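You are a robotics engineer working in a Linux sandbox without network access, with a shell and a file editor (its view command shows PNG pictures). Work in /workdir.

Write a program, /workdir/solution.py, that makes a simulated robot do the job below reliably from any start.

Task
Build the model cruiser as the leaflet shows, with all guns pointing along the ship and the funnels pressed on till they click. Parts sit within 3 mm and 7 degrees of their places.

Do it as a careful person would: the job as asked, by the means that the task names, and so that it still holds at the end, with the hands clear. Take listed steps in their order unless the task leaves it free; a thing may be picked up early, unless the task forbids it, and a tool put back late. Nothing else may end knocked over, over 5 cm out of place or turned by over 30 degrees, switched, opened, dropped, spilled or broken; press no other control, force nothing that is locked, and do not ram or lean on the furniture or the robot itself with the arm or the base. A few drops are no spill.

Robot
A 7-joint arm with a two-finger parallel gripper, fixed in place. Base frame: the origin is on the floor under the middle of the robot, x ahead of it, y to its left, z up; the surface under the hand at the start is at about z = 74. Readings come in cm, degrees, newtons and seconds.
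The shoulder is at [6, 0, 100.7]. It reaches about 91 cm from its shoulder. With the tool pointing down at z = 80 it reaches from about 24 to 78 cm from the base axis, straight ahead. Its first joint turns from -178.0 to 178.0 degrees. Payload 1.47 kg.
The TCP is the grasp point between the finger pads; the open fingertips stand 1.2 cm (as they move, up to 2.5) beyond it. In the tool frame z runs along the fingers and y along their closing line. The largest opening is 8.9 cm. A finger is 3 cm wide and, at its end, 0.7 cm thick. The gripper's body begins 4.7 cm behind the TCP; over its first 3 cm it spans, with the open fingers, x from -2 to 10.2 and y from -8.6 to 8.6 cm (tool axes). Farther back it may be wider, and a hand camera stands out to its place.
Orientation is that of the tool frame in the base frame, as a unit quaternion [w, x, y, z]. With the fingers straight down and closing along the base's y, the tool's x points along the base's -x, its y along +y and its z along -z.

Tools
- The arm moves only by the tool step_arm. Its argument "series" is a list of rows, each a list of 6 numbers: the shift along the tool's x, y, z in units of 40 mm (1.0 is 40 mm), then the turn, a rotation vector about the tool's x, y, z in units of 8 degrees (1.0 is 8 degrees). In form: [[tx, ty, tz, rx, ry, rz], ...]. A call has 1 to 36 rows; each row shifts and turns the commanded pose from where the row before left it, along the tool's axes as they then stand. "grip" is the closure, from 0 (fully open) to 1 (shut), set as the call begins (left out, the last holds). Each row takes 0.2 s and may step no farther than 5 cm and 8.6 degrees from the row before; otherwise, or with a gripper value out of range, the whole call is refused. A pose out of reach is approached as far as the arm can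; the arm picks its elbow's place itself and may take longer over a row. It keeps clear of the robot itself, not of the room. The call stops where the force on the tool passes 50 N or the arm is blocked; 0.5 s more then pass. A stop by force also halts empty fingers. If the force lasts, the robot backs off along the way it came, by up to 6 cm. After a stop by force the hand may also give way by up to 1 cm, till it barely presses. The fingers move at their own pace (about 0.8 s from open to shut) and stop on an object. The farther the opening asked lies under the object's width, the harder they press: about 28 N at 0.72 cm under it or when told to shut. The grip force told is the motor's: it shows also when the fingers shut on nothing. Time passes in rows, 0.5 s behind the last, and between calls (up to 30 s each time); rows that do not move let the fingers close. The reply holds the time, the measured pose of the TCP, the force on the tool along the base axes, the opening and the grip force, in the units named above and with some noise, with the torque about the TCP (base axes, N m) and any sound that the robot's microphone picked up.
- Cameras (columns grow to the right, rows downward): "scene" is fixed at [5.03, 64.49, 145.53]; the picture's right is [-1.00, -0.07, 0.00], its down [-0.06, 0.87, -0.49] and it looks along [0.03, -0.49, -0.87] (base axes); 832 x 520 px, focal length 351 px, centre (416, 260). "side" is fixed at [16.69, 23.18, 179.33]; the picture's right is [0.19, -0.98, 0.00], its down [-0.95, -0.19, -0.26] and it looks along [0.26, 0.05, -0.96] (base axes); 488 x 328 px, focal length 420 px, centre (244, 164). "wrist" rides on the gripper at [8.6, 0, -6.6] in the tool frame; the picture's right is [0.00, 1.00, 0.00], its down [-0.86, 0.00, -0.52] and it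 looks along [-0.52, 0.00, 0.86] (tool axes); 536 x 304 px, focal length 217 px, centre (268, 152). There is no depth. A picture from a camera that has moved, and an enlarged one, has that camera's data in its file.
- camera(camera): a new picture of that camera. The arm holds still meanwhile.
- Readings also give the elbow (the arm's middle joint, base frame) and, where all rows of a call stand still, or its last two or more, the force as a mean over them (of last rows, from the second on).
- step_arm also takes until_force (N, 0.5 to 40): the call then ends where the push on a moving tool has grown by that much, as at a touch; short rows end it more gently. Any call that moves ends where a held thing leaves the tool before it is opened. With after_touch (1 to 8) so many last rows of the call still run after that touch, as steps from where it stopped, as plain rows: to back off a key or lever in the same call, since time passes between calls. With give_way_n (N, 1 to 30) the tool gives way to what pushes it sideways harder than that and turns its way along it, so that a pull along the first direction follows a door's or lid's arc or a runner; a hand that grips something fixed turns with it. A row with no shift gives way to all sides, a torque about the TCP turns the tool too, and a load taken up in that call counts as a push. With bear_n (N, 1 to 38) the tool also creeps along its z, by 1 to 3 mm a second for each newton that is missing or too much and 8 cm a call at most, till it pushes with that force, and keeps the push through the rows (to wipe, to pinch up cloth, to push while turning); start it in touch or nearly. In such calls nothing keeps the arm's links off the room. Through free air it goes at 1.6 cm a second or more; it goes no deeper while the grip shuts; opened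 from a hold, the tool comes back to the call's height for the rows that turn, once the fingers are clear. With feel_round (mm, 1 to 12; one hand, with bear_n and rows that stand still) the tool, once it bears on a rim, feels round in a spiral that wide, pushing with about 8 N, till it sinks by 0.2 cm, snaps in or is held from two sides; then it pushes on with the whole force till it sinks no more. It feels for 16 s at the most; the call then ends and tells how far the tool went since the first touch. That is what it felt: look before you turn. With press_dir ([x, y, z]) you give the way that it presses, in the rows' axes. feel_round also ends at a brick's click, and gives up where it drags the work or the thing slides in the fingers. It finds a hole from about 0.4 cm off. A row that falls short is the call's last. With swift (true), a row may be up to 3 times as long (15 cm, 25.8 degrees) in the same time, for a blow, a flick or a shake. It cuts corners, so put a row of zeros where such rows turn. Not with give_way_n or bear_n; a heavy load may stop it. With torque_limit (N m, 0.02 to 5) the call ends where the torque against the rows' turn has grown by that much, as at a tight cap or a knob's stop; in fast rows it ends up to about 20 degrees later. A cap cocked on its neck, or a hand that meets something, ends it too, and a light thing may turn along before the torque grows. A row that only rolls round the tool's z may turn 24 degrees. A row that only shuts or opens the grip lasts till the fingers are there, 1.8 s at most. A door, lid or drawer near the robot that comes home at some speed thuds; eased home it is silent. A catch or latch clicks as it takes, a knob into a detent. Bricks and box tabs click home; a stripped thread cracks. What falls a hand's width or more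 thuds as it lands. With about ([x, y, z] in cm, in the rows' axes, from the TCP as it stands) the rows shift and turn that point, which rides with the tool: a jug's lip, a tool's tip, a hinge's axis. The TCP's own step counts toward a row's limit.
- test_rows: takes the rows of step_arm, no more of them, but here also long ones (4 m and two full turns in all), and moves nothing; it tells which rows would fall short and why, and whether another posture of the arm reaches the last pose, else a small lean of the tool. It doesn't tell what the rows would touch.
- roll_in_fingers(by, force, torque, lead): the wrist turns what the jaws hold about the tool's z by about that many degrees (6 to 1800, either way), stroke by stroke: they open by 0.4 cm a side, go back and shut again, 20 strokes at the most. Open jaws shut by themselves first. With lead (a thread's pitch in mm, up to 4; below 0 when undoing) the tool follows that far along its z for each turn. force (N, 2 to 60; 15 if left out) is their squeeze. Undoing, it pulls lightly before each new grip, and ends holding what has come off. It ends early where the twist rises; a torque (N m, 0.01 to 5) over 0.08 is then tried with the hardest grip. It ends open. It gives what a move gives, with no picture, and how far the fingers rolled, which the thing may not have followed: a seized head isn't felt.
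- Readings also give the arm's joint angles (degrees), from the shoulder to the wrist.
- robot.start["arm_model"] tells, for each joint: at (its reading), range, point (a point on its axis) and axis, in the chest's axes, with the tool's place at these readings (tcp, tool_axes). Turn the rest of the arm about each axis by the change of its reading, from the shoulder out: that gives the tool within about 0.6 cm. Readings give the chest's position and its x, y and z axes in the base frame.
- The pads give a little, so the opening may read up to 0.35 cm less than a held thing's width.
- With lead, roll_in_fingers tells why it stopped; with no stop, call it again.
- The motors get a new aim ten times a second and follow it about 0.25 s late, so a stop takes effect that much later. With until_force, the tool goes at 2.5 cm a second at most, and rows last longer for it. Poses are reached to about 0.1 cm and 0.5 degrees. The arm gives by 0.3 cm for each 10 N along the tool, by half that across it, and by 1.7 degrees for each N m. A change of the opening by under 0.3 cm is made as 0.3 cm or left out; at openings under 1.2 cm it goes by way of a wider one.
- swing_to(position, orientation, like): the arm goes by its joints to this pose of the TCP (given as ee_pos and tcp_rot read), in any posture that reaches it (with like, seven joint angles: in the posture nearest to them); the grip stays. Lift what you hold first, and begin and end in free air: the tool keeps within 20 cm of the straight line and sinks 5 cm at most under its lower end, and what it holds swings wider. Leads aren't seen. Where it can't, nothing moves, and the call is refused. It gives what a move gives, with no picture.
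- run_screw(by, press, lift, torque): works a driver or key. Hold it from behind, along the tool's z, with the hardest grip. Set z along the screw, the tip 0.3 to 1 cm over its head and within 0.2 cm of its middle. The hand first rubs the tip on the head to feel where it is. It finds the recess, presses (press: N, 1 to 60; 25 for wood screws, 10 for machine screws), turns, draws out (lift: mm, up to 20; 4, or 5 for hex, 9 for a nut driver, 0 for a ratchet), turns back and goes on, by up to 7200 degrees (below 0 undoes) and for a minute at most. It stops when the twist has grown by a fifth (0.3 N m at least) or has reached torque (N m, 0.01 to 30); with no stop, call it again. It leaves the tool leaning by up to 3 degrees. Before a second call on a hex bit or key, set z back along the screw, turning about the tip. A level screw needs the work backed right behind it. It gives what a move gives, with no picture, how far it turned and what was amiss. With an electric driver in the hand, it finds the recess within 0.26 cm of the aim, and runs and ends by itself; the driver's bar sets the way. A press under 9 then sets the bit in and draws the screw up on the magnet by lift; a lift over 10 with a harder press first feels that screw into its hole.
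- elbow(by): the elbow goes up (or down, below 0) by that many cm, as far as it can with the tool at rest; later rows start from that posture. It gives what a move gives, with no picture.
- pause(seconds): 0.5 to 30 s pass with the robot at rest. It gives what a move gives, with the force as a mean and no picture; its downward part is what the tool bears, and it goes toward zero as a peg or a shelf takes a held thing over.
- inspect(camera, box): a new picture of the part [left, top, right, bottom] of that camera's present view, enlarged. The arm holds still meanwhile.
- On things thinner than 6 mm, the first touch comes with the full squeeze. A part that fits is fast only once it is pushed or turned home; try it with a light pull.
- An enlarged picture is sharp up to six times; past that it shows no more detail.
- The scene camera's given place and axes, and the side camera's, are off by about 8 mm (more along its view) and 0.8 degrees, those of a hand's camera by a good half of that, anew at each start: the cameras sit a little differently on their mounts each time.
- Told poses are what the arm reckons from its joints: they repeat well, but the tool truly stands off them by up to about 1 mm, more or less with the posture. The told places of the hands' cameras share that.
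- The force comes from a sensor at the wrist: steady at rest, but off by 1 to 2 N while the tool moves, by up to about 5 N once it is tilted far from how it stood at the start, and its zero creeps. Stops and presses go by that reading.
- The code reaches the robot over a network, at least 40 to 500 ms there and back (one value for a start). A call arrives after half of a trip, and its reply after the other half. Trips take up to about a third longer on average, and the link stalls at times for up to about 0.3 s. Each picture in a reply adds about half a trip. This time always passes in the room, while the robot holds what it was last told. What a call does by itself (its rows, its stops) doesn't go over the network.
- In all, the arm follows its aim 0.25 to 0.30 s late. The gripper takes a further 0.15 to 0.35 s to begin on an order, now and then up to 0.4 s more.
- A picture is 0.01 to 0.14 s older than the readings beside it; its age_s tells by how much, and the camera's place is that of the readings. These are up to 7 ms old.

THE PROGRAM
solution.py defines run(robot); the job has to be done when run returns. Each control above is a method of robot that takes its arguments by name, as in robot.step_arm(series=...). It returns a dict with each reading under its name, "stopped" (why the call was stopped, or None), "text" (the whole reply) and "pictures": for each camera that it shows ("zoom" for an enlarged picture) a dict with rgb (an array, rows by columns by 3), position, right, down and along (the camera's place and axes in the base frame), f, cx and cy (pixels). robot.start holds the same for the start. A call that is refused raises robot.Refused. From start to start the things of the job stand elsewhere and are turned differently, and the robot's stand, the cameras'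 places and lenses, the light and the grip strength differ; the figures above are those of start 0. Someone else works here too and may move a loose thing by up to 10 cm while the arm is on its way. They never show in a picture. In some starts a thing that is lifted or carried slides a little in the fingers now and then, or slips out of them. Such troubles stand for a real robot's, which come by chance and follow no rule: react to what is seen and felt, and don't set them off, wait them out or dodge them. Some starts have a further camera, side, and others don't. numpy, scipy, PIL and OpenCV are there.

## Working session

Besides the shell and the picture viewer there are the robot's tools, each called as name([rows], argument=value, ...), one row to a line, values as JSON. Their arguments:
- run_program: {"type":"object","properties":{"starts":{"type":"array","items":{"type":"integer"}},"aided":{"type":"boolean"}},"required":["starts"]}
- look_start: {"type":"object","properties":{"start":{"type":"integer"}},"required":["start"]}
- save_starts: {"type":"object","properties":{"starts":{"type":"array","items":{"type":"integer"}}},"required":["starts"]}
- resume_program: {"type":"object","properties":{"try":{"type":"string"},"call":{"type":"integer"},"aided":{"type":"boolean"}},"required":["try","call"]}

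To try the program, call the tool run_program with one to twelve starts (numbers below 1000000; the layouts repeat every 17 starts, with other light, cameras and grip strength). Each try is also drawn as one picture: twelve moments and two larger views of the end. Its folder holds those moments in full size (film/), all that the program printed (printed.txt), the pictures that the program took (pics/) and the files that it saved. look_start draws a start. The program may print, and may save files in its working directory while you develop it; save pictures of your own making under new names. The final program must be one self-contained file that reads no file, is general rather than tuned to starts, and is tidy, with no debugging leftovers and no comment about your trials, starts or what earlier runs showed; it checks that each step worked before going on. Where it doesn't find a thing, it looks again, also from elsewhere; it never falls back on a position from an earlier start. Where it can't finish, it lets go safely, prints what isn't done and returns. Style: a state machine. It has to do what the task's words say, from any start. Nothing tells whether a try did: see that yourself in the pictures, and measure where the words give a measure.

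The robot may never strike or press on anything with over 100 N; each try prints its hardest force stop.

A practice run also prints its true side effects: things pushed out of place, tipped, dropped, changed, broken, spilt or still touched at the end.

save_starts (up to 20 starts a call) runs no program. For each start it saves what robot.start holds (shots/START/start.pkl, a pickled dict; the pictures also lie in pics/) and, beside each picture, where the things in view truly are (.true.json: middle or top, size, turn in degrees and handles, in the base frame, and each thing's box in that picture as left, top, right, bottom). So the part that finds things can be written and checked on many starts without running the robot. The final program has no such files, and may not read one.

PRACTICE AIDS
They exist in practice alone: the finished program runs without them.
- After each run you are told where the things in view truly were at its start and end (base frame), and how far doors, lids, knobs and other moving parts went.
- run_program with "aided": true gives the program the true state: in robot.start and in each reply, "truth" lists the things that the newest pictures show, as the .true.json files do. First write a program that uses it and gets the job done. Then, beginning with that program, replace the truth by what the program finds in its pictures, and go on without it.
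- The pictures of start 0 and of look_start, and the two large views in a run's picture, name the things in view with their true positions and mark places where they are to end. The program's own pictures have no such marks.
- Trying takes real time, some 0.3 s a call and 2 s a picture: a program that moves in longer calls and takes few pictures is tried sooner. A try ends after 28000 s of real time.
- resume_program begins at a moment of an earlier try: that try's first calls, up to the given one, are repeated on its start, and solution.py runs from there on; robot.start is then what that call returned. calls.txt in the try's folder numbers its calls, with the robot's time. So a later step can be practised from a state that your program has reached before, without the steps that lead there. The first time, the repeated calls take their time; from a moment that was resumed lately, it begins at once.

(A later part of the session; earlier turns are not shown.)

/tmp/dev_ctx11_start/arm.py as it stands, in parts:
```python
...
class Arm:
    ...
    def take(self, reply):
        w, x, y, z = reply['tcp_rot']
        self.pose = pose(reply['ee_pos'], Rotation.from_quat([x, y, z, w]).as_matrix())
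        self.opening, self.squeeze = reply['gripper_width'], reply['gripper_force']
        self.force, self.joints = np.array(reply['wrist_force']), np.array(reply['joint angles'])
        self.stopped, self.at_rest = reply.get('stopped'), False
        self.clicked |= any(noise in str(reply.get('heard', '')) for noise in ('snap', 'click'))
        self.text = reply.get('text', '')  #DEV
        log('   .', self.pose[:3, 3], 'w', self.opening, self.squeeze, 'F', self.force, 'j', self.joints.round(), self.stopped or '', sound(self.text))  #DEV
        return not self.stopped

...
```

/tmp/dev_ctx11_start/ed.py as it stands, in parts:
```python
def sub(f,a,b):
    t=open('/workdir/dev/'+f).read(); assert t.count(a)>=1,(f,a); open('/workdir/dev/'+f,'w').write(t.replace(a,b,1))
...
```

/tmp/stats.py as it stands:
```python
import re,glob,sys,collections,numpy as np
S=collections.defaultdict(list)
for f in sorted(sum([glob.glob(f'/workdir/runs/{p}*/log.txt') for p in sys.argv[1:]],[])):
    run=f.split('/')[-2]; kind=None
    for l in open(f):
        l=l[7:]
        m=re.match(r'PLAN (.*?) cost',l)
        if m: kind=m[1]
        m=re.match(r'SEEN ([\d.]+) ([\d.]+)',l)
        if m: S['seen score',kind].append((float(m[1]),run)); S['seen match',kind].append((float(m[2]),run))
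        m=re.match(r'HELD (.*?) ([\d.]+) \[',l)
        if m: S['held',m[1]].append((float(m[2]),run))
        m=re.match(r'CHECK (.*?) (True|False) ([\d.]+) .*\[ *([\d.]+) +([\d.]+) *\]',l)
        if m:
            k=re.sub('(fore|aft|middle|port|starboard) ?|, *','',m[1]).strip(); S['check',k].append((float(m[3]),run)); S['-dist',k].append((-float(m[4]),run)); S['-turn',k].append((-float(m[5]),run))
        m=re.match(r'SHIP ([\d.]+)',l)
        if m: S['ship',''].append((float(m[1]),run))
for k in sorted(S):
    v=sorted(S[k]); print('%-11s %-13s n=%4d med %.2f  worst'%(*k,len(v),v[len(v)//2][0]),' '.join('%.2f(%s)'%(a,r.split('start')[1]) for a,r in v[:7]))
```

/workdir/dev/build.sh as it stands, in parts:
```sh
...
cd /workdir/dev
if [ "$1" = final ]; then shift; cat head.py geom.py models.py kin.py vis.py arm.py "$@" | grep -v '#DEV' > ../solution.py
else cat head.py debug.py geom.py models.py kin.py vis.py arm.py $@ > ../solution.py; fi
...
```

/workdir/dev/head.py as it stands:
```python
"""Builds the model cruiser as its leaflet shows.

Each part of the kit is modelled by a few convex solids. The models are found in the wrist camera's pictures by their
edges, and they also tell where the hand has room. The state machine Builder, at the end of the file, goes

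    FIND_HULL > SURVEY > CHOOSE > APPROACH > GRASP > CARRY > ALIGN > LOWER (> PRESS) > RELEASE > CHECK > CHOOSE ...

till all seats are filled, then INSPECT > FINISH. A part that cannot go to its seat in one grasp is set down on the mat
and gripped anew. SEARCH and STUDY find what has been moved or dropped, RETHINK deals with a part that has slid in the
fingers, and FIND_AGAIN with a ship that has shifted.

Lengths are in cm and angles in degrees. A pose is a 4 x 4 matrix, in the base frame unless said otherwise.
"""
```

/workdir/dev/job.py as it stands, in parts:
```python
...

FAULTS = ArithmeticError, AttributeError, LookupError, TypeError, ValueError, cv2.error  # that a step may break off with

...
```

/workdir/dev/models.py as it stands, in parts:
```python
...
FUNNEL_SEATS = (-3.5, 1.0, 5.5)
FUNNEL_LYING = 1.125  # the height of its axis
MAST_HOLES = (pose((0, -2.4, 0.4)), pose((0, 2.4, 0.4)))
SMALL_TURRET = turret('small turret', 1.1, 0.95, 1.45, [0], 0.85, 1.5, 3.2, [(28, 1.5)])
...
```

```bash
cd /workdir && python3 - <<'E'
s=open('dev/head.py').read().rstrip('\n')+'\n'+open('/tmp/dev_ctx11_start/head.py').read().rstrip('\n')+'\n\n'
open('dev/head.py','w').write(s)
exec(open('dev/ed.py').read())
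sub('models.py',"FUNNEL_LYING = 1.125  # the height of its axis\n","")
sub('arm.py',"""        self.opening, self.squeeze = reply['gripper_width'], reply['gripper_force']
""","""        self.opening = reply['gripper_width']
        self.squeeze = reply['gripper_force']  #DEV
""")
sub('job.py',"FAULTS = ArithmeticError, AttributeError, LookupError, TypeError, ValueError, cv2.error  # that a step may break off with",
"# What a step may break off with; the hand must not be left holding or touching things then.\nFAULTS = ArithmeticError, AttributeError, LookupError, TypeError, ValueError, cv2.error")
E
dev/b final; sed -n 10,30p solution.py; python3 -c "import solution"; grep -n '^# -----' -B3 solution.py | cut -c1-100; dev/b; cat dev/off.py | head -20
```

```text
2314 ../solution.py
fingers, and FIND_AGAIN with a ship that has shifted.

Lengths are in cm and angles in degrees. A pose is a 4 x 4 matrix, in the base frame unless said otherwise.
"""
import collections
import enum
import functools
import itertools
import math

import cv2
import numpy as np
from scipy import fft, ndimage, optimize, spatial
from scipy.spatial.transform import Rotation

# ---------------------------------------------------------------- geometry

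DEG = math.pi / 180
UP = np.array([0.0, 0.0, 1.0])


22-from scipy import fft, ndimage, optimize, spatial
23-from scipy.spatial.transform import Rotation
24-
25:# ---------------------------------------------------------------- geometry
--
245-    return b.gap(apply(inv(T), a.cloud), least) if least > 0 else least
246-
247-
248:# ---------------------------------------------------------------- the kit
--
432-]
433-
434-
435:# ---------------------------------------------------------------- the arm's build
--
531-                about @ lean @ turn(UP, twist) @ np.diag([1.0, -1, -1]))
532-
533-
534:# ---------------------------------------------------------------- seeing
--
759-        return [(float(top[cell]), self.frame @ flat(*self.grid[cell], 0, top_yaw[cell]) @ rest)
760-
761-
762:# ---------------------------------------------------------------- moving
--
874-    return values
875-
876-
877:# ---------------------------------------------------------------- the bench
--
1070-        return fit
1071-
1072-
1073:# ---------------------------------------------------------------- finding things
--
1302-        if HOLDER in group and MAST in wanted:
1303-            for stand, bore in itertools.product(bench.of_kind(HOLDER), MAST_HOLES):
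1304-                accept([bench.fit(Thing(MAST, stand.place @ bore), views, IN_HOLDER, (0.8, 0.4,
1305:# ---------------------------------------------------------------- choosing a grasp
--
1564-    return next(filter(None, plans), None)
1565-
1566-
1567:# ---------------------------------------------------------------- the job
2427 ../solution.py
# offline helpers
import json,glob,sys,pickle
def _load(*names):
    for n in names: exec(compile(open(f'/workdir/dev/{n}.py').read(),n,'exec'),globals())
_load('head','geom')
np.set_printoptions(precision=3,suppress=True,linewidth=170)
def pic(f):
    c=json.load(open(f[:-3]+'json')); c={k:(np.array(v) if isinstance(v,list) else v) for k,v in c.items()}
    c['rgb']=cv2.imread(f)[:,:,::-1].copy(); c['file']=f; return c
def ortho(R):
    u,_,v=np.linalg.svd(R); return u@v
def campose(c): return pose(c['position'],ortho(np.c_[c['right'],c['down'],c['along']]))
def rect(c,T,mount,xr,yr,s=40,grid=1.0,gamma=0.7):
    a,b=np.meshgrid(np.arange(xr[0],xr[1],1/s),np.arange(yr[1],yr[0],-1/s))
    P=apply(inv(campose(c)@mount)@T,np.stack([a,b,0*a],-1))
    u=c['cx']+c['f']*P[...,0]/P[...,2]-.5; v=c['cy']+c['f']*P[...,1]/P[...,2]-.5
    o=cv2.remap(c['rgb'][:,:,::-1].copy(),u.astype('f4'),v.astype('f4'),cv2.INTER_CUBIC)
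    o=(255*(o/255.)**gamma).astype('u1')
    if grid:
        for x in np.arange(np.ceil(xr[0]/grid),xr[1]/grid)*grid:
```

```bash
cd /workdir && printf '\n\n' >> dev/survey.py && dev/b && grep -n '^TROUBLE\|^RESUME' solution.py
```

```text
2429 ../solution.py
47:RESUME = None  #DEV
80:TROUBLE = 0  #DEV
```

run_program(starts=[103,119,106,108,114,105,107,109,110,111,113,120])

```text
start 103: the program ran to its end; ended at 1024 s after 566 calls; force stops 0; side effects: none; picture: runs/038_start103/film.png
truly, at the start (base frame, cm): cruiser hull middle [46.4, 63.5, 78.3], turned -48.0 degrees; small turret middle [25.5, 50.3, 74.7], turned 36.0 degrees; small turret middle [15.9, 52.3, 74.7], turned -85.0 degrees; small turret middle [70.4, 42.5, 74.7], turned 159.0 degrees; small turret middle [67.0, 29.5, 74.7], turned -130.0 degrees; twin turret middle [16.0, 68.4, 74.8], turned -43.0 degrees; lifeboat middle [30.0, 45.5, 74.7], turned -84.0 degrees; twin turret middle [53.3, 37.3, 74.8], turned 102.0 degrees; lifeboat middle [39.2, 41.4, 74.7], turned 128.0 degrees; deckhouse middle [42.1, 51.8, 75.4], turned -36.0 degrees; bridge middle [10.9, 64.6, 75.0], turned -79.0 degrees; wheelhouse middle [21.9, 53.8, 74.9], turned 21.0 degrees; mast middle [59.9, 31.2, 80.5], turned -45.0 degrees; lookout tub middle [18.3, 59.4, 74.6], turned 61.0 degrees; mast middle [63.3, 34.6, 80.5], turned -45.0 degrees; lookout tub middle [22.2, 63.3, 74.6], turned -99.0 degrees
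truly, at the end (base frame, cm): cruiser hull middle [46.4, 63.5, 78.3], turned -48.0 degrees; small turret middle [37.9, 67.9, 81.7], turned -45.0 degrees; small turret middle [42.8, 72.4, 81.7], turned -47.0 degrees; small turret middle [55.0, 59.1, 81.7], turned 132.0 degrees; small turret middle [50.2, 54.6, 81.7], turned 133.0 degrees; twin turret middle [33.5, 77.7, 82.2], turned -48.0 degrees; lifeboat middle [44.0, 61.2, 81.7], turned 132.0 degrees; twin turret middle [59.5, 49.3, 82.2], turned 133.0 degrees; lifeboat middle [48.9, 65.8, 81.7], turned -47.0 degrees; deckhouse middle [46.5, 63.5, 82.4], turned -48.0 degrees; bridge middle [40.6, 70.0, 84.2], turned -48.0 degrees; wheelhouse middle [40.7, 69.9, 85.7], turned 132.0 degrees; mast middle [37.6, 73.2, 87.1], turned 72.0 degrees; lookout tub middle [55.3, 53.8, 89.8], turned 104.0 degrees; mast middle [55.3, 53.8, 87.1], turned -79.0 degrees; lookout tub middle [37.7, 73.2, 89.8], turned 171.0 degrees
The cruiser is built.

start 119: the program ran to its end; ended at 1202 s after 603 calls; force stops 0; side effects: none; picture: runs/038_start119/film.png
truly, at the start (base frame, cm): cruiser hull middle [47.2, 46.6, 78.3], turned -45.0 degrees; small turret middle [23.2, 65.5, 74.7], turned -143.0 degrees; small turret middle [32.9, 24.4, 74.7], turned -87.0 degrees; small turret middle [73.5, 36.1, 74.7], turned -130.0 degrees; small turret middle [50.6, 5.7, 74.7], turned -49.0 degrees; twin turret middle [29.1, 52.1, 74.8], turned 128.0 degrees; lifeboat middle [15.1, 45.4, 74.7], turned 131.0 degrees; twin turret middle [63.3, 18.4, 74.8], turned 140.0 degrees; lifeboat middle [57.6, 6.8, 74.7], turned 34.0 degrees; deckhouse middle [37.4, 35.0, 75.4], turned -31.0 degrees; bridge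 middle [19.7, 61.0, 75.0], turned -136.0 degrees; wheelhouse middle [24.3, 35.0, 74.9], turned 135.0 degrees; mast middle [50.8, 20.2, 80.5], turned -44.0 degrees; lookout tub middle [66.3, 12.1, 74.6], turned 41.0 degrees; mast middle [54.2, 23.7, 80.5], turned -44.0 degrees; lookout tub middle [40.7, 64.9, 74.6], turned -130.0 degrees
truly, at the end (base frame, cm): cruiser hull middle [47.2, 46.6, 78.3], turned -45.0 degrees; small turret middle [38.5, 50.8, 81.7], turned -46.0 degrees; small turret middle [51.3, 37.9, 81.7], turned 135.0 degrees; small turret middle [55.9, 42.5, 81.7], turned 134.0 degrees; small turret middle [43.2, 55.4, 81.7], turned -45.0 degrees; twin turret middle [60.8, 33.0, 82.2], turned 135.0 degrees; lifeboat middle [49.6, 49.0, 81.7], turned 135.0 degrees; twin turret middle [33.7, 60.3, 82.2], turned -45.0 degrees; lifeboat middle [44.8, 44.3, 81.7], turned -46.0 degrees; deckhouse middle [47.3, 46.6, 82.4], turned -45.0 degrees; bridge middle [41.1, 52.9, 84.2], turned -45.0 degrees; wheelhouse middle [41.3, 52.8, 85.7], turned 135.0 degrees; mast middle [56.4, 37.3, 87.1], turned 45.0 degrees; lookout tub middle [38.0, 55.9, 89.8], turned -46.0 degrees; mast middle [38.0, 55.9, 87.1], turned 123.0 degrees; lookout tub middle [56.5, 37.3, 89.8], turned -165.0 degrees
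The cruiser is built.

start 106: the program ran to its end; ended at 1037 s after 566 calls; force stops 0; side effects: none; picture: runs/038_start106/film.png
truly, at the start (base frame, cm): cruiser hull middle [47.1, 52.6, 78.3], turned -45.0 degrees; small turret middle [8.1, 54.7, 74.7], turned 34.0 degrees; small turret middle [17.2, 48.7, 74.7], turned 104.0 degrees; small turret middle [61.7, 16.6, 74.7], turned -5.0 degrees; small turret middle [54.3, 7.8, 74.7], turned 37.0 degrees; twin turret middle [25.6, 59.1, 74.8], turned 138.0 degrees; lifeboat middle [21.7, 43.5, 74.7], turned -122.0 degrees; twin turret middle [33.9, 29.6, 74.8], turned 29.0 degrees; lifeboat middle [26.4, 31.0, 74.7], turned -136.0 degrees; deckhouse middle [39.5, 40.9, 75.4], turned -57.0 degrees; bridge middle [14.5, 57.6, 75.0], turned -142.0 degrees; wheelhouse middle [9.7, 45.4, 74.9], turned -137.0 degrees; mast middle [44.1, 22.0, 80.5], turned -67.0 degrees; lookout tub middle [48.6, 15.2, 74.6], turned 168.0 degrees; mast middle [48.5, 23.9, 80.5], turned -67.0 degrees; lookout tub middle [15.0, 44.0, 74.6], turned 131.0 degrees
truly, at the end (base frame, cm): cruiser hull middle [47.1, 52.6, 78.3], turned -45.0 degrees; small turret middle [38.4, 56.8, 81.7], turned -46.0 degrees; small turret middle [55.8, 48.5, 81.7], turned 135.0 degrees; small turret middle [51.1, 43.8, 81.7], turned 135.0 degrees; small turret middle [43.1, 61.4, 81.7], turned -46.0 degrees; twin turret middle [33.6, 66.4, 82.2], turned -45.0 degrees; lifeboat middle [44.6, 50.2, 81.7], turned -45.0 degrees; twin turret middle [60.6, 38.9, 82.2], turned 135.0 degrees; lifeboat middle [49.5, 55.0, 81.7], turned 134.0 degrees; deckhouse middle [47.1, 52.6, 82.4], turned -46.0 degrees; bridge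 middle [41.0, 58.8, 84.2], turned -45.0 degrees; wheelhouse middle [41.1, 58.7, 85.7], turned -45.0 degrees; mast middle [56.3, 43.3, 87.1], turned 45.0 degrees; lookout tub middle [37.9, 62.0, 89.8], turned -29.0 degrees; mast middle [37.9, 62.0, 87.1], turned 59.0 degrees; lookout tub middle [56.3, 43.2, 89.8], turned 179.0 degrees
The cruiser is built.

start 108: the program ran to its end; ended at 984 s after 534 calls; force stops 0; side effects: none; picture: runs/038_start108/film.png
truly, at the start (base frame, cm): cruiser hull middle [51.9, 52.7, 78.3], turned -47.0 degrees; small turret middle [25.2, 67.4, 74.7], turned -3.0 degrees; small turret middle [11.2, 57.9, 74.7], turned -48.0 degrees; small turret middle [60.3, 25.9, 74.7], turned 81.0 degrees; small turret middle [40.5, 26.3, 74.7], turned -93.0 degrees; twin turret middle [26.0, 53.5, 74.8], turned -134.0 degrees; lifeboat middle [18.9, 63.0, 74.7], turned 177.0 degrees; twin turret middle [49.2, 19.1, 74.8], turned -15.0 degrees; lifeboat middle [44.2, 30.8, 74.7], turned 108.0 degrees; deckhouse middle [43.7, 45.1, 75.4], turned -52.0 degrees; bridge middle [14.0, 49.4, 75.0], turned 162.0 degrees; wheelhouse middle [29.9, 33.8, 74.9], turned 37.0 degrees; mast middle [52.1, 28.4, 80.5], turned -46.0 degrees; lookout tub middle [34.5, 39.1, 74.6], turned -69.0 degrees; mast middle [55.5, 31.7, 80.5], turned -46.0 degrees; lookout tub middle [28.4, 63.0, 74.6], turned 73.0 degrees
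truly, at the end (base frame, cm): cruiser hull middle [51.9, 52.7, 78.3], turned -47.0 degrees; small turret middle [48.1, 61.5, 81.7], turned -46.0 degrees; small turret middle [43.3, 57.0, 81.7], turned -46.0 degrees; small turret middle [55.7, 43.9, 81.7], turned 133.0 degrees; small turret middle [60.5, 48.4, 81.7], turned 134.0 degrees; twin turret middle [65.1, 38.7, 82.2], turned 133.0 degrees; lifeboat middle [49.4, 50.4, 81.7], turned 133.0 degrees; twin turret middle [38.7, 66.7, 82.2], turned -47.0 degrees; lifeboat middle [54.3, 55.1, 81.7], turned 134.0 degrees; deckhouse middle [51.9, 52.7, 82.4], turned -47.0 degrees; bridge middle [45.9, 59.1, 84.2], turned -47.0 degrees; wheelhouse middle [46.1, 59.0, 85.7], turned 134.0 degrees; mast middle [42.9, 62.3, 87.1], turned -61.0 degrees; lookout tub middle [42.9, 62.2, 89.8], turned 50.0 degrees; mast middle [60.9, 43.2, 87.1], turned -106.0 degrees; lookout tub middle [61.0, 43.2, 89.8], turned 150.0 degrees
The cruiser is built.

start 114: the program ran to its end; ended at 1152 s after 581 calls; force stops 0; side effects: none; picture: runs/038_start114/film.png
truly, at the start (base frame, cm): cruiser hull middle [54.8, 38.2, 78.3], turned -45.0 degrees; small turret middle [30.6, 50.8, 74.7], turned 133.0 degrees; small turret middle [29.2, 38.9, 74.7], turned 15.0 degrees; small turret middle [80.0, 18.9, 74.7], turned -152.0 degrees; small turret middle [54.5, 10.9, 74.7], turned 132.0 degrees; twin turret middle [46.8, 58.8, 74.8], turned -50.0 degrees; lifeboat middle [56.4, 17.8, 74.7], turned 99.0 degrees; twin turret middle [63.2, 14.4, 74.8], turned 52.0 degrees; lifeboat middle [60.9, -1.6, 74.7], turned 171.0 degrees; deckhouse middle [46.1, 32.1, 75.4], turned 131.0 degrees; bridge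 middle [20.6, 44.2, 75.0], turned -77.0 degrees; wheelhouse middle [44.5, 15.6, 74.9], turned 107.0 degrees; mast middle [65.4, 5.7, 80.5], turned -41.0 degrees; lookout tub middle [52.6, 5.2, 74.6], turned 63.0 degrees; mast middle [68.5, 9.3, 80.5], turned -41.0 degrees; lookout tub middle [18.3, 36.4, 74.6], turned -164.0 degrees
truly, at the end (base frame, cm): cruiser hull middle [54.8, 38.2, 78.3], turned -45.0 degrees; small turret middle [46.1, 42.3, 81.7], turned -45.0 degrees; small turret middle [58.9, 29.5, 81.7], turned 135.0 degrees; small turret middle [63.6, 34.1, 81.7], turned 135.0 degrees; small turret middle [50.8, 46.9, 81.7], turned -45.0 degrees; twin turret middle [68.5, 24.6, 82.2], turned 135.0 degrees; lifeboat middle [57.3, 40.6, 81.7], turned 135.0 degrees; twin turret middle [41.3, 51.8, 82.2], turned -45.0 degrees; lifeboat middle [52.4, 35.8, 81.7], turned -45.0 degrees; deckhouse middle [54.9, 38.2, 82.4], turned -45.0 degrees; bridge middle [48.7, 44.4, 84.2], turned -45.0 degrees; wheelhouse middle [48.8, 44.3, 85.7], turned 134.0 degrees; mast middle [64.1, 29.0, 87.1], turned -135.0 degrees; lookout tub middle [45.6, 47.5, 89.8], turned -28.0 degrees; mast middle [45.6, 47.5, 87.1], turned -90.0 degrees; lookout tub middle [64.1, 29.0, 89.8], turned 58.0 degrees
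The cruiser is built.

start 105: the program ran to its end; ended at 1092 s after 557 calls; force stops 0; side effects: none; picture: runs/038_start105/film.png
truly, at the start (base frame, cm): cruiser hull middle [51.3, 48.8, 78.3], turned -45.0 degrees; small turret middle [27.2, 52.1, 74.7], turned -173.0 degrees; small turret middle [23.7, 46.1, 74.7], turned -38.0 degrees; small turret middle [47.2, 22.2, 74.7], turned 26.0 degrees; small turret middle [81.4, 26.3, 74.7], turned 164.0 degrees; twin turret middle [21.2, 60.0, 74.8], turned 128.0 degrees; lifeboat middle [37.6, 25.6, 74.7], turned -6.0 degrees; twin turret middle [70.7, 16.6, 74.8], turned 115.0 degrees; lifeboat middle [25.9, 38.3, 74.7], turned -23.0 degrees; deckhouse middle [42.8, 43.3, 75.4], turned -42.0 degrees; bridge middle [14.7, 52.2, 75.0], turned 129.0 degrees; wheelhouse middle [31.6, 40.2, 74.9], turned 91.0 degrees; mast middle [61.4, 19.4, 80.5], turned -41.0 degrees; lookout tub middle [36.6, 37.9, 74.6], turned -109.0 degrees; mast middle [64.5, 23.0, 80.5], turned -41.0 degrees; lookout tub middle [30.3, 48.0, 74.6], turned -124.0 degrees
truly, at the end (base frame, cm): cruiser hull middle [51.3, 48.8, 78.3], turned -45.0 degrees; small turret middle [42.6, 52.9, 81.7], turned -45.0 degrees; small turret middle [55.4, 40.1, 81.7], turned 135.0 degrees; small turret middle [47.2, 57.6, 81.7], turned -45.0 degrees; small turret middle [60.0, 44.8, 81.7], turned 135.0 degrees; twin turret middle [37.7, 62.4, 82.2], turned -45.0 degrees; lifeboat middle [53.7, 51.3, 81.7], turned -45.0 degrees; twin turret middle [64.9, 35.2, 82.2], turned 135.0 degrees; lifeboat middle [48.9, 46.5, 81.7], turned -45.0 degrees; deckhouse middle [51.3, 48.9, 82.4], turned -45.0 degrees; bridge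 middle [45.2, 55.1, 84.2], turned -45.0 degrees; wheelhouse middle [45.3, 54.9, 85.7], turned -45.0 degrees; mast middle [60.6, 39.6, 87.1], turned 90.0 degrees; lookout tub middle [60.6, 39.5, 89.8], turned -32.0 degrees; mast middle [42.1, 58.1, 87.1], turned -90.0 degrees; lookout tub middle [42.1, 58.2, 89.8], turned 98.0 degrees
The cruiser is built.

start 107: the program ran to its end; ended at 975 s after 540 calls; force stops 0; side effects: none; picture: runs/038_start107/film.png
truly, at the start (base frame, cm): cruiser hull middle [51.3, 48.8, 78.3], turned -45.0 degrees; small turret middle [32.6, 46.1, 74.7], turned -48.0 degrees; small turret middle [26.7, 67.9, 74.7], turned 46.0 degrees; small turret middle [45.5, 23.2, 74.7], turned 51.0 degrees; small turret middle [37.2, 27.9, 74.7], turned 11.0 degrees; twin turret middle [35.4, 78.5, 74.8], turned -140.0 degrees; lifeboat middle [19.4, 43.5, 74.7], turned 28.0 degrees; twin turret middle [30.0, 36.6, 74.8], turned 59.0 degrees; lifeboat middle [53.2, 9.9, 74.7], turned 168.0 degrees; deckhouse middle [43.8, 35.9, 75.4], turned -43.0 degrees; bridge middle [25.6, 56.1, 75.0], turned -71.0 degrees; wheelhouse middle [32.1, 54.5, 74.9], turned -21.0 degrees; mast middle [72.5, 25.3, 80.5], turned -29.0 degrees; lookout tub middle [49.3, 17.8, 74.6], turned 157.0 degrees; mast middle [74.8, 29.5, 80.5], turned -29.0 degrees; lookout tub middle [16.2, 47.9, 74.6], turned 82.0 degrees
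truly, at the end (base frame, cm): cruiser hull middle [51.3, 48.8, 78.3], turned -45.0 degrees; small turret middle [42.6, 52.9, 81.7], turned -45.0 degrees; small turret middle [60.1, 44.8, 81.7], turned 136.0 degrees; small turret middle [47.2, 57.6, 81.7], turned -46.0 degrees; small turret middle [55.4, 40.1, 81.7], turned 135.0 degrees; twin turret middle [64.9, 35.2, 82.2], turned 135.0 degrees; lifeboat middle [53.8, 51.2, 81.7], turned -45.0 degrees; twin turret middle [37.7, 62.4, 82.2], turned -45.0 degrees; lifeboat middle [48.9, 46.4, 81.7], turned -45.0 degrees; deckhouse middle [51.4, 48.8, 82.4], turned -45.0 degrees; bridge middle [45.2, 55.0, 84.2], turned -45.0 degrees; wheelhouse middle [45.3, 55.0, 85.7], turned -45.0 degrees; lookout tub middle [60.6, 39.5, 89.8], turned -27.0 degrees; mast middle [60.6, 39.6, 87.1], turned -75.0 degrees; lookout tub middle [42.1, 58.1, 89.8], turned 156.0 degrees; funnel middle [48.9, 51.3, 85.9], turned -71.0 degrees
The cruiser is built.

start 109: the program ran to its end; ended at 1042 s after 548 calls; force stops 0; side effects: none; picture: runs/038_start109/film.png
truly, at the start (base frame, cm): cruiser hull middle [51.3, 48.8, 78.3], turned -45.0 degrees; small turret middle [40.3, 33.2, 74.7], turned 68.0 degrees; small turret middle [31.6, 54.2, 74.7], turned 35.0 degrees; small turret middle [36.0, 29.2, 74.7], turned -70.0 degrees; small turret middle [54.3, 27.0, 74.7], turned 13.0 degrees; twin turret middle [23.7, 40.6, 74.8], turned 73.0 degrees; lifeboat middle [34.9, 41.2, 74.7], turned -38.0 degrees; twin turret middle [55.9, 12.4, 74.8], turned -134.0 degrees; lifeboat middle [27.5, 31.5, 74.7], turned 79.0 degrees; deckhouse middle [45.9, 39.5, 75.4], turned -40.0 degrees; bridge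 middle [12.1, 50.2, 75.0], turned -135.0 degrees; wheelhouse middle [43.3, 27.2, 74.9], turned -75.0 degrees; mast middle [65.6, 17.2, 80.5], turned -16.0 degrees; lookout tub middle [61.3, 26.4, 74.6], turned -136.0 degrees; mast middle [66.9, 21.8, 80.5], turned -16.0 degrees; lookout tub middle [25.5, 54.3, 74.6], turned 43.0 degrees
truly, at the end (base frame, cm): cruiser hull middle [51.3, 48.8, 78.3], turned -45.0 degrees; small turret middle [47.2, 57.6, 81.7], turned -45.0 degrees; small turret middle [55.4, 40.1, 81.7], turned 135.0 degrees; small turret middle [60.0, 44.7, 81.7], turned 135.0 degrees; small turret middle [42.6, 52.9, 81.7], turned -46.0 degrees; twin turret middle [37.7, 62.4, 82.2], turned -45.0 degrees; lifeboat middle [48.9, 46.4, 81.7], turned 135.0 degrees; twin turret middle [64.9, 35.3, 82.2], turned 135.0 degrees; lifeboat middle [53.7, 51.2, 81.7], turned -45.0 degrees; deckhouse middle [51.3, 48.9, 82.4], turned -45.0 degrees; bridge middle [45.1, 55.1, 84.2], turned -45.0 degrees; wheelhouse middle [45.2, 55.0, 85.7], turned -44.0 degrees; mast middle [42.0, 58.1, 87.1], turned -120.0 degrees; lookout tub middle [60.6, 39.6, 89.8], turned -166.0 degrees; mast middle [60.5, 39.6, 87.1], turned 90.0 degrees; lookout tub middle [42.0, 58.2, 89.8], turned 179.0 degrees
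The cruiser is built.

start 110: the program ran to its end; ended at 1288 s after 589 calls; force stops 0; side effects: none; picture: runs/038_start110/film.png
truly, at the start (base frame, cm): cruiser hull middle [55.8, 3.3, 78.3], turned -90.0 degrees; small turret middle [57.4, 32.6, 74.7], turned -79.0 degrees; small turret middle [28.3, 0.8, 74.7], turned -10.0 degrees; small turret middle [36.2, -11.4, 74.7], turned -175.0 degrees; small turret middle [65.9, -14.8, 74.7], turned 155.0 degrees; twin turret middle [66.1, 4.0, 74.8], turned -102.0 degrees; lifeboat middle [30.8, 31.1, 74.7], turned 51.0 degrees; twin turret middle [36.4, -4.8, 74.8], turned -24.0 degrees; lifeboat middle [38.4, -17.7, 74.7], turned -55.0 degrees; deckhouse middle [45.9, -2.8, 75.4], turned -93.0 degrees; bridge middle [41.3, 26.5, 75.0], turned 42.0 degrees; wheelhouse middle [29.4, 8.0, 74.9], turned -138.0 degrees; mast middle [37.5, -27.1, 80.5], turned -65.0 degrees; lookout tub middle [46.1, 16.1, 74.6], turned 105.0 degrees; mast middle [41.8, -25.0, 80.5], turned -65.0 degrees; lookout tub middle [33.8, 23.4, 74.6], turned -125.0 degrees
truly, at the end (base frame, cm): cruiser hull middle [55.8, 3.3, 78.3], turned -90.0 degrees; small turret middle [52.5, 12.4, 81.7], turned -90.0 degrees; small turret middle [59.1, -5.8, 81.7], turned 90.0 degrees; small turret middle [52.5, -5.8, 81.7], turned 90.0 degrees; small turret middle [59.1, 12.4, 81.7], turned -90.0 degrees; twin turret middle [55.8, -16.0, 82.2], turned 90.0 degrees; lifeboat middle [52.4, 3.3, 81.7], turned 90.0 degrees; twin turret middle [55.8, 22.6, 82.2], turned -90.0 degrees; lifeboat middle [59.2, 3.3, 81.7], turned -90.0 degrees; deckhouse middle [55.8, 3.3, 82.4], turned -90.0 degrees; bridge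 middle [55.8, 12.0, 84.2], turned -90.0 degrees; wheelhouse middle [55.8, 11.9, 85.7], turned 90.0 degrees; mast middle [55.8, -9.9, 87.1], turned 0.0 degrees; lookout tub middle [55.8, 16.4, 89.8], turned -119.0 degrees; mast middle [55.8, 16.4, 87.1], turned 46.0 degrees; lookout tub middle [55.8, -9.8, 89.8], turned 43.0 degrees
The cruiser is built.

start 111: the program ran to its end; ended at 966 s after 518 calls; force stops 0; side effects: none; picture: runs/038_start111/film.png
truly, at the start (base frame, cm): cruiser hull middle [44.2, 48.8, 78.3], turned -45.0 degrees; small turret middle [37.6, 67.4, 74.7], turned -44.0 degrees; small turret middle [14.4, 56.0, 74.7], turned 27.0 degrees; small turret middle [29.5, 32.5, 74.7], turned 133.0 degrees; small turret middle [28.8, 39.6, 74.7], turned -48.0 degrees; twin turret middle [6.8, 50.5, 74.8], turned 4.0 degrees; lifeboat middle [20.5, 51.7, 74.7], turned 98.0 degrees; twin turret middle [52.1, 11.5, 74.8], turned -140.0 degrees; lifeboat middle [68.2, 41.2, 74.7], turned -12.0 degrees; deckhouse middle [36.9, 41.8, 75.4], turned -47.0 degrees; bridge middle [14.9, 47.6, 75.0], turned -145.0 degrees; wheelhouse middle [41.8, 21.3, 74.9], turned 5.0 degrees; mast middle [58.1, 17.4, 80.5], turned -67.0 degrees; lookout tub middle [36.1, 23.3, 74.6], turned 92.0 degrees; mast middle [62.5, 19.3, 80.5], turned -67.0 degrees; lookout tub middle [23.8, 68.8, 74.6], turned 108.0 degrees
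truly, at the end (base frame, cm): cruiser hull middle [44.2, 48.8, 78.3], turned -45.0 degrees; small turret middle [53.0, 44.7, 81.7], turned 134.0 degrees; small turret middle [35.5, 52.9, 81.7], turned -45.0 degrees; small turret middle [48.3, 40.1, 81.7], turned 135.0 degrees; small turret middle [40.1, 57.6, 81.7], turned -45.0 degrees; twin turret middle [30.6, 62.5, 82.2], turned -45.0 degrees; lifeboat middle [41.8, 46.5, 81.7], turned -45.0 degrees; twin turret middle [57.9, 35.2, 82.2], turned 135.0 degrees; lifeboat middle [46.6, 51.3, 81.7], turned -45.0 degrees; deckhouse middle [44.3, 48.9, 82.4], turned -45.0 degrees; bridge middle [38.1, 55.0, 84.2], turned -45.0 degrees; wheelhouse middle [38.2, 54.9, 85.7], turned -45.0 degrees; mast middle [35.0, 58.1, 87.1], turned -90.0 degrees; lookout tub middle [53.6, 39.6, 89.8], turned -150.0 degrees; mast middle [53.5, 39.6, 87.1], turned -136.0 degrees; lookout tub middle [35.0, 58.1, 89.8], turned 15.0 degrees
The cruiser is built.

start 113: the program ran to its end; ended at 1175 s after 614 calls; force stops 0; side effects: none; picture: runs/038_start113/film.png
truly, at the start (base frame, cm): cruiser hull middle [47.8, 52.4, 78.3], turned -45.0 degrees; small turret middle [29.8, 36.3, 74.7], turned 53.0 degrees; small turret middle [26.0, 60.7, 74.7], turned -52.0 degrees; small turret middle [52.4, 9.8, 74.7], turned -126.0 degrees; small turret middle [54.2, 32.7, 74.7], turned -19.0 degrees; twin turret middle [37.3, 74.9, 74.8], turned -43.0 degrees; lifeboat middle [37.8, 32.4, 74.7], turned 22.0 degrees; twin turret middle [75.7, 31.7, 74.8], turned 47.0 degrees; lifeboat middle [19.6, 45.4, 74.7], turned -16.0 degrees; deckhouse middle [39.9, 42.1, 75.4], turned -54.0 degrees; bridge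 middle [17.4, 53.2, 75.0], turned -67.0 degrees; wheelhouse middle [29.2, 77.3, 74.9], turned 153.0 degrees; mast middle [53.9, 19.9, 80.5], turned -58.0 degrees; lookout tub middle [44.5, 21.2, 74.6], turned 143.0 degrees; mast middle [58.0, 22.5, 80.5], turned -58.0 degrees; lookout tub middle [21.2, 68.5, 74.6], turned 150.0 degrees
truly, at the end (base frame, cm): cruiser hull middle [47.8, 52.4, 78.3], turned -45.0 degrees; small turret middle [43.7, 61.1, 81.7], turned -45.0 degrees; small turret middle [51.9, 43.6, 81.7], turned 135.0 degrees; small turret middle [39.0, 56.4, 81.7], turned -45.0 degrees; small turret middle [56.5, 48.3, 81.7], turned 135.0 degrees; twin turret middle [34.1, 66.0, 82.2], turned -45.0 degrees; lifeboat middle [50.2, 54.8, 81.7], turned -45.0 degrees; twin turret middle [61.4, 38.7, 82.2], turned 135.0 degrees; lifeboat middle [45.4, 49.9, 81.7], turned -45.0 degrees; deckhouse middle [47.7, 52.4, 82.4], turned -45.0 degrees; bridge middle [41.6, 58.6, 84.2], turned -45.0 degrees; wheelhouse middle [41.6, 58.5, 85.7], turned 135.0 degrees; mast middle [57.1, 43.1, 87.1], turned -135.0 degrees; lookout tub middle [57.1, 43.1, 89.8], turned 65.0 degrees; mast middle [38.5, 61.7, 87.1], turned -119.0 degrees; lookout tub middle [38.5, 61.7, 89.8], turned 179.0 degrees
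The cruiser is built.

start 120: the program ran to its end; ended at 1244 s after 614 calls; force stops 0; side effects: none; picture: runs/038_start120/film.png
truly, at the start (base frame, cm): cruiser hull middle [46.4, 63.5, 78.3], turned -48.0 degrees; small turret middle [25.5, 50.3, 74.7], turned 36.0 degrees; small turret middle [15.9, 52.3, 74.7], turned -85.0 degrees; small turret middle [70.4, 42.5, 74.7], turned 159.0 degrees; small turret middle [67.0, 29.5, 74.7], turned -130.0 degrees; twin turret middle [16.0, 68.4, 74.8], turned -43.0 degrees; lifeboat middle [30.0, 45.5, 74.7], turned -84.0 degrees; twin turret middle [53.3, 37.3, 74.8], turned 102.0 degrees; lifeboat middle [39.2, 41.4, 74.7], turned 128.0 degrees; deckhouse middle [42.1, 51.8, 75.4], turned -36.0 degrees; bridge middle [10.9, 64.6, 75.0], turned -79.0 degrees; wheelhouse middle [21.9, 53.8, 74.9], turned 21.0 degrees; mast middle [59.9, 31.2, 80.5], turned -45.0 degrees; lookout tub middle [18.3, 59.4, 74.6], turned 61.0 degrees; mast middle [63.3, 34.6, 80.5], turned -45.0 degrees; lookout tub middle [22.2, 63.3, 74.6], turned -99.0 degrees
truly, at the end (base frame, cm): cruiser hull middle [46.4, 63.5, 78.3], turned -48.0 degrees; small turret middle [37.9, 68.0, 81.7], turned -47.0 degrees; small turret middle [42.7, 72.4, 81.7], turned -47.0 degrees; small turret middle [55.0, 59.1, 81.7], turned 132.0 degrees; small turret middle [50.1, 54.6, 81.7], turned 132.0 degrees; twin turret middle [33.5, 77.7, 82.2], turned -48.0 degrees; lifeboat middle [48.9, 65.8, 81.7], turned 132.0 degrees; twin turret middle [59.4, 49.3, 82.2], turned 133.0 degrees; lifeboat middle [44.0, 61.2, 81.7], turned -47.0 degrees; deckhouse middle [46.5, 63.5, 82.4], turned -47.0 degrees; bridge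 middle [40.5, 70.0, 84.2], turned -48.0 degrees; wheelhouse middle [40.7, 69.9, 85.7], turned 132.0 degrees; mast middle [37.6, 73.2, 87.1], turned -62.0 degrees; lookout tub middle [37.6, 73.1, 89.8], turned 104.0 degrees; mast middle [55.2, 53.9, 87.1], turned -48.0 degrees; lookout tub middle [55.2, 53.8, 89.8], turned -23.0 degrees
The cruiser is built.
```

```bash
cd /workdir; dev/st 038 | cut -c1-260; grep -l FAULT runs/038*/log.txt; ls runs/038_start107/film; python3 /tmp/stats.py 038 2>&1 | tail -30
```

```text
== 038_start103 cpu  107.3 The cruiser is built.
PLAN funnel cost 8.1 [29.37 62.57 75.25] False seen 0.861 0.873
      6 NO ROUTE True
   landings 3
== 038_start105 cpu   99.1 The cruiser is built.
PLAN funnel cost 3.3 [55.7 57.17 75.25] False seen 0.658 0.881
DROPPED deckhouse ALIGN [51.28 48.78 83.55] 
search c274 d30
IN SEAT? deckhouse 0.786 0.827 [-0.01 0.01 -0.04 0.29 0.15 0.2 0.02]
SLID bridge [-0.01 0.02 0.23 0.06 0.07 -0.09]
PLAN funnel cost 8.7 [54.23 29.52 75.24] False seen 0.727 0.863
== 038_start106 cpu  152.0 The cruiser is built.
   landings 5
== 038_start107 cpu   98.3 The cruiser is built.
PLAN funnel cost 6.1 [52.27 60.4 75.22] False seen 0.747 0.899
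search c51 d1
== 038_start108 cpu  105.2 The cruiser is built.
PLAN deckhouse cost 3.8 [43.75 45.19 75.39] False seen 0.339 0.439
search c43 d1
== 038_start109 cpu  103.3 The cruiser is built.
PLAN funnel cost 4.5 [53.12 61.86 75.24] False seen 0.802 0.955
search c50 d1
   landings 3
== 038_start110 cpu  132.4 The cruiser is built.
DROPPED deckhouse CARRY [51.54 0.21 87.1 ] heard: thud
search c246 d28
IN SEAT? deckhouse 0.168 0.227 [-0.12 0.03 0.03 1.43 4.03 0.13 0.02]
SLID deckhouse [ 0.01 -0.01 0.01 -0.01 -3.1 -0.47]
PLAN funnel cost 10.3 [63.98 19.24 75.18] False seen 0.717 0.86
PLAN funnel cost 9.1 [ 27.16 -15.49 75.25] False seen 0.638 0.844
== 038_start111 cpu  120.3 The cruiser is built.
== 038_start113 cpu  138.8 The cruiser is built.
search c38 d1
PLAN twin turret cost 5.6 [37.31 74.88 74.9 ] False seen 0.697 0.811
search c71 d2
MISSED [0.06 0.03 0.04]
search c201 d18
GONE lifeboat [37.69 32.36 74.73]
IN SEAT? starboard lifeboat 0.0 0.0 [0. 0. 0. 0. 0. 0. 0.]
PLAN funnel cost 8.1 [27.17 53.09 75.28] False seen 0.757 0.782
PLAN funnel cost 8.3 [50.18 26.43 75.24] False seen 0.86 0.865
== 038_start114 cpu  151.8 The cruiser is built.
PLAN funnel cost 3.5 [62.92 43.39 75.19] False seen 0.633 0.945
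search c54 d1
SLID twin turret [-0.06 0.05 0.02 -0.03 -1.23 5.04]
PLAN deckhouse cost 10.6 [46.14 32.14 75.38] False seen 0.583 0.714
MISSED [-0.11 0.02 0.17]
search c271 d29
GONE deckhouse [46.09 32.11 75.35]
IN SEAT? deckhouse 0.157 0.191 [-0.11 -0.09 -0.04 0.26 -0.02 0.16 0. ]
PLAN deckhouse cost 12.1 [41.65 38.3 75.32] False seen 0.568 0.711
   landings 2
== 038_start119 cpu  109.8 The cruiser is built.
DROPPED small turret CARRY [68.45 38.6 79.42] 
search c117 d10
IN SEAT? aft small turret, starboard 0.127 0.288 [ 0.04 -0.1 -0.17 0.37 0.5 -0.52 0. 
search c152 d14
IN SEAT? aft small turret, starboard 0.107 0.231 [ 0.02 0.08 0. -0.28 0.3 5.4 0. 
DROPPED deckhouse GRASP [37.43 34.96 78.82] 
search c293 d33
IN SEAT? deckhouse 0.181 0.263 [ 0.06 0.04 0.01 -0.68 1.7 1.45 -0.01]
SLID funnel [ 0.05 0.01 0.27 -0.03 2.6 -0.23]
   landings 2
== 038_start120 cpu  143.4 The cruiser is built.
DROPPED deckhouse GRASP [42.03 51.68 78.21] 
search c265 d30
IN SEAT? deckhouse 0.141 0.196 [ 0.05 0.1 -0.34 -0.09 0.91 0.05 -0.02]
PLAN funnel cost 8.1 [29.34 62.47 75.04] False seen 0.808 0.836
SLID funnel [ 0.01 -0. 0.43 -0.06 0.4 -0.11]
      6 NO ROUTE True
   landings 4
00_0s.png
01_39s.png
02_65s.png
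03_129s.png
04_183s.png
05_231s.png
06_324s.png
07_406s.png
08_558s.png
09_764s.png
10_849s.png
11_975s.png
check       twin turret   n=  98 med 0.81  worst 0.72(113) 0.72(113) 0.72(107) 0.73(120) 0.73(105) 0.74(114) 0.74(111)
check       wheelhouse    n=  24 med 0.92  worst 0.81(106) 0.82(120) 0.85(120) 0.88(103) 0.88(114) 0.89(103) 0.89(110)
held        bridge        n=  24 med 0.82  worst 0.73(111) 0.76(114) 0.77(111) 0.77(106) 0.78(113) 0.78(114) 0.79(106)
held        deckhouse     n=  24 med 0.85  worst 0.77(106) 0.79(114) 0.80(113) 0.81(111) 0.82(120) 0.82(120) 0.82(106)
held        funnel        n=  85 med 0.84  worst 0.67(114) 0.69(113) 0.69(120) 0.69(113) 0.72(120) 0.72(114) 0.75(113)
held        lifeboat      n=  49 med 0.79  worst 0.64(114) 0.67(106) 0.68(114) 0.69(114) 0.70(111) 0.71(113) 0.71(106)
held        lookout tub   n=  56 med 0.77  worst 0.62(114) 0.65(110) 0.66(111) 0.66(111) 0.67(114) 0.68(106) 0.68(114)
held        mast          n=  48 med 0.74  worst 0.64(120) 0.64(106) 0.66(103) 0.67(113) 0.68(103) 0.68(113) 0.69(107)
held        small turret  n= 104 med 0.75  worst 0.62(113) 0.62(120) 0.64(120) 0.65(113) 0.65(111) 0.66(106) 0.66(106)
held        twin turret   n=  48 med 0.78  worst 0.58(106) 0.62(106) 0.65(113) 0.67(114) 0.67(113) 0.69(110) 0.69(114)
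held        wheelhouse    n=  24 med 0.88  worst 0.72(111) 0.74(111) 0.75(106) 0.79(109) 0.80(109) 0.80(114) 0.81(113)
seen match  bridge        n=  12 med 0.94  worst 0.89(120) 0.91(114) 0.92(106) 0.93(111) 0.93(103) 0.94(107) 0.94(113)
seen match  deckhouse     n=  18 med 0.81  worst 0.44(108) 0.71(114) 0.71(114) 0.74(120) 0.74(120) 0.77(110) 0.79(111)
seen match  funnel        n=  47 med 0.82  worst 0.65(111) 0.73(120) 0.76(106) 0.76(113) 0.77(120) 0.77(113) 0.78(106)
seen match  lifeboat      n=  25 med 0.88  worst 0.83(120) 0.84(114) 0.84(111) 0.86(106) 0.87(113) 0.88(103) 0.88(106)
seen match  lookout tub   n=  24 med 0.93  worst 0.56(120) 0.90(106) 0.90(110) 0.91(113) 0.91(110) 0.91(114) 0.91(107)
seen match  mast          n=  24 med 0.90  worst 0.81(106) 0.81(120) 0.82(107) 0.83(114) 0.84(119) 0.85(111) 0.85(113)
seen match  small turret  n=  51 med 0.80  worst 0.17(119) 0.70(114) 0.71(113) 0.74(120) 0.75(108) 0.76(110) 0.77(113)
seen match  twin turret   n=  25 med 0.83  worst 0.70(114) 0.74(111) 0.75(106) 0.79(110) 0.80(114) 0.80(113) 0.81(111)
seen match  wheelhouse    n=  12 med 0.94  worst 0.90(120) 0.91(111) 0.92(106) 0.92(107) 0.92(114) 0.93(105) 0.94(103)
seen score  bridge        n=  12 med 0.88  worst 0.74(114) 0.82(120) 0.84(119) 0.85(109) 0.86(106) 0.87(111) 0.88(105)
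seen score  deckhouse     n=  18 med 0.75  worst 0.34(108) 0.57(114) 0.58(114) 0.67(114) 0.67(111) 0.69(120) 0.69(120)
seen score  funnel        n=  47 med 0.77  worst 0.63(111) 0.63(110) 0.63(114) 0.64(110) 0.66(105) 0.71(114) 0.71(120)
seen score  lifeboat      n=  25 med 0.83  worst 0.60(114) 0.71(114) 0.76(108) 0.77(120) 0.79(106) 0.80(103) 0.80(120)
seen score  lookout tub   n=  24 med 0.87  worst 0.56(120) 0.69(119) 0.71(119) 0.72(114) 0.74(114) 0.79(105) 0.83(105)
seen score  mast          n=  24 med 0.78  worst 0.69(119) 0.70(107) 0.70(120) 0.72(119) 0.72(114) 0.73(111) 0.74(111)
seen score  small turret  n=  51 med 0.75  worst 0.07(119) 0.61(113) 0.61(113) 0.63(111) 0.64(113) 0.65(114) 0.65(111)
seen score  twin turret   n=  25 med 0.79  worst 0.62(114) 0.63(111) 0.65(114) 0.69(106) 0.69(110) 0.69(111) 0.70(113)
seen score  wheelhouse    n=  12 med 0.90  worst 0.71(114) 0.81(107) 0.85(105) 0.85(120) 0.86(111) 0.87(106) 0.90(103)
ship                      n=1095 med 0.82  worst 0.64(106) 0.64(106) 0.66(120) 0.66(114) 0.68(106) 0.69(113) 0.69(113)
```

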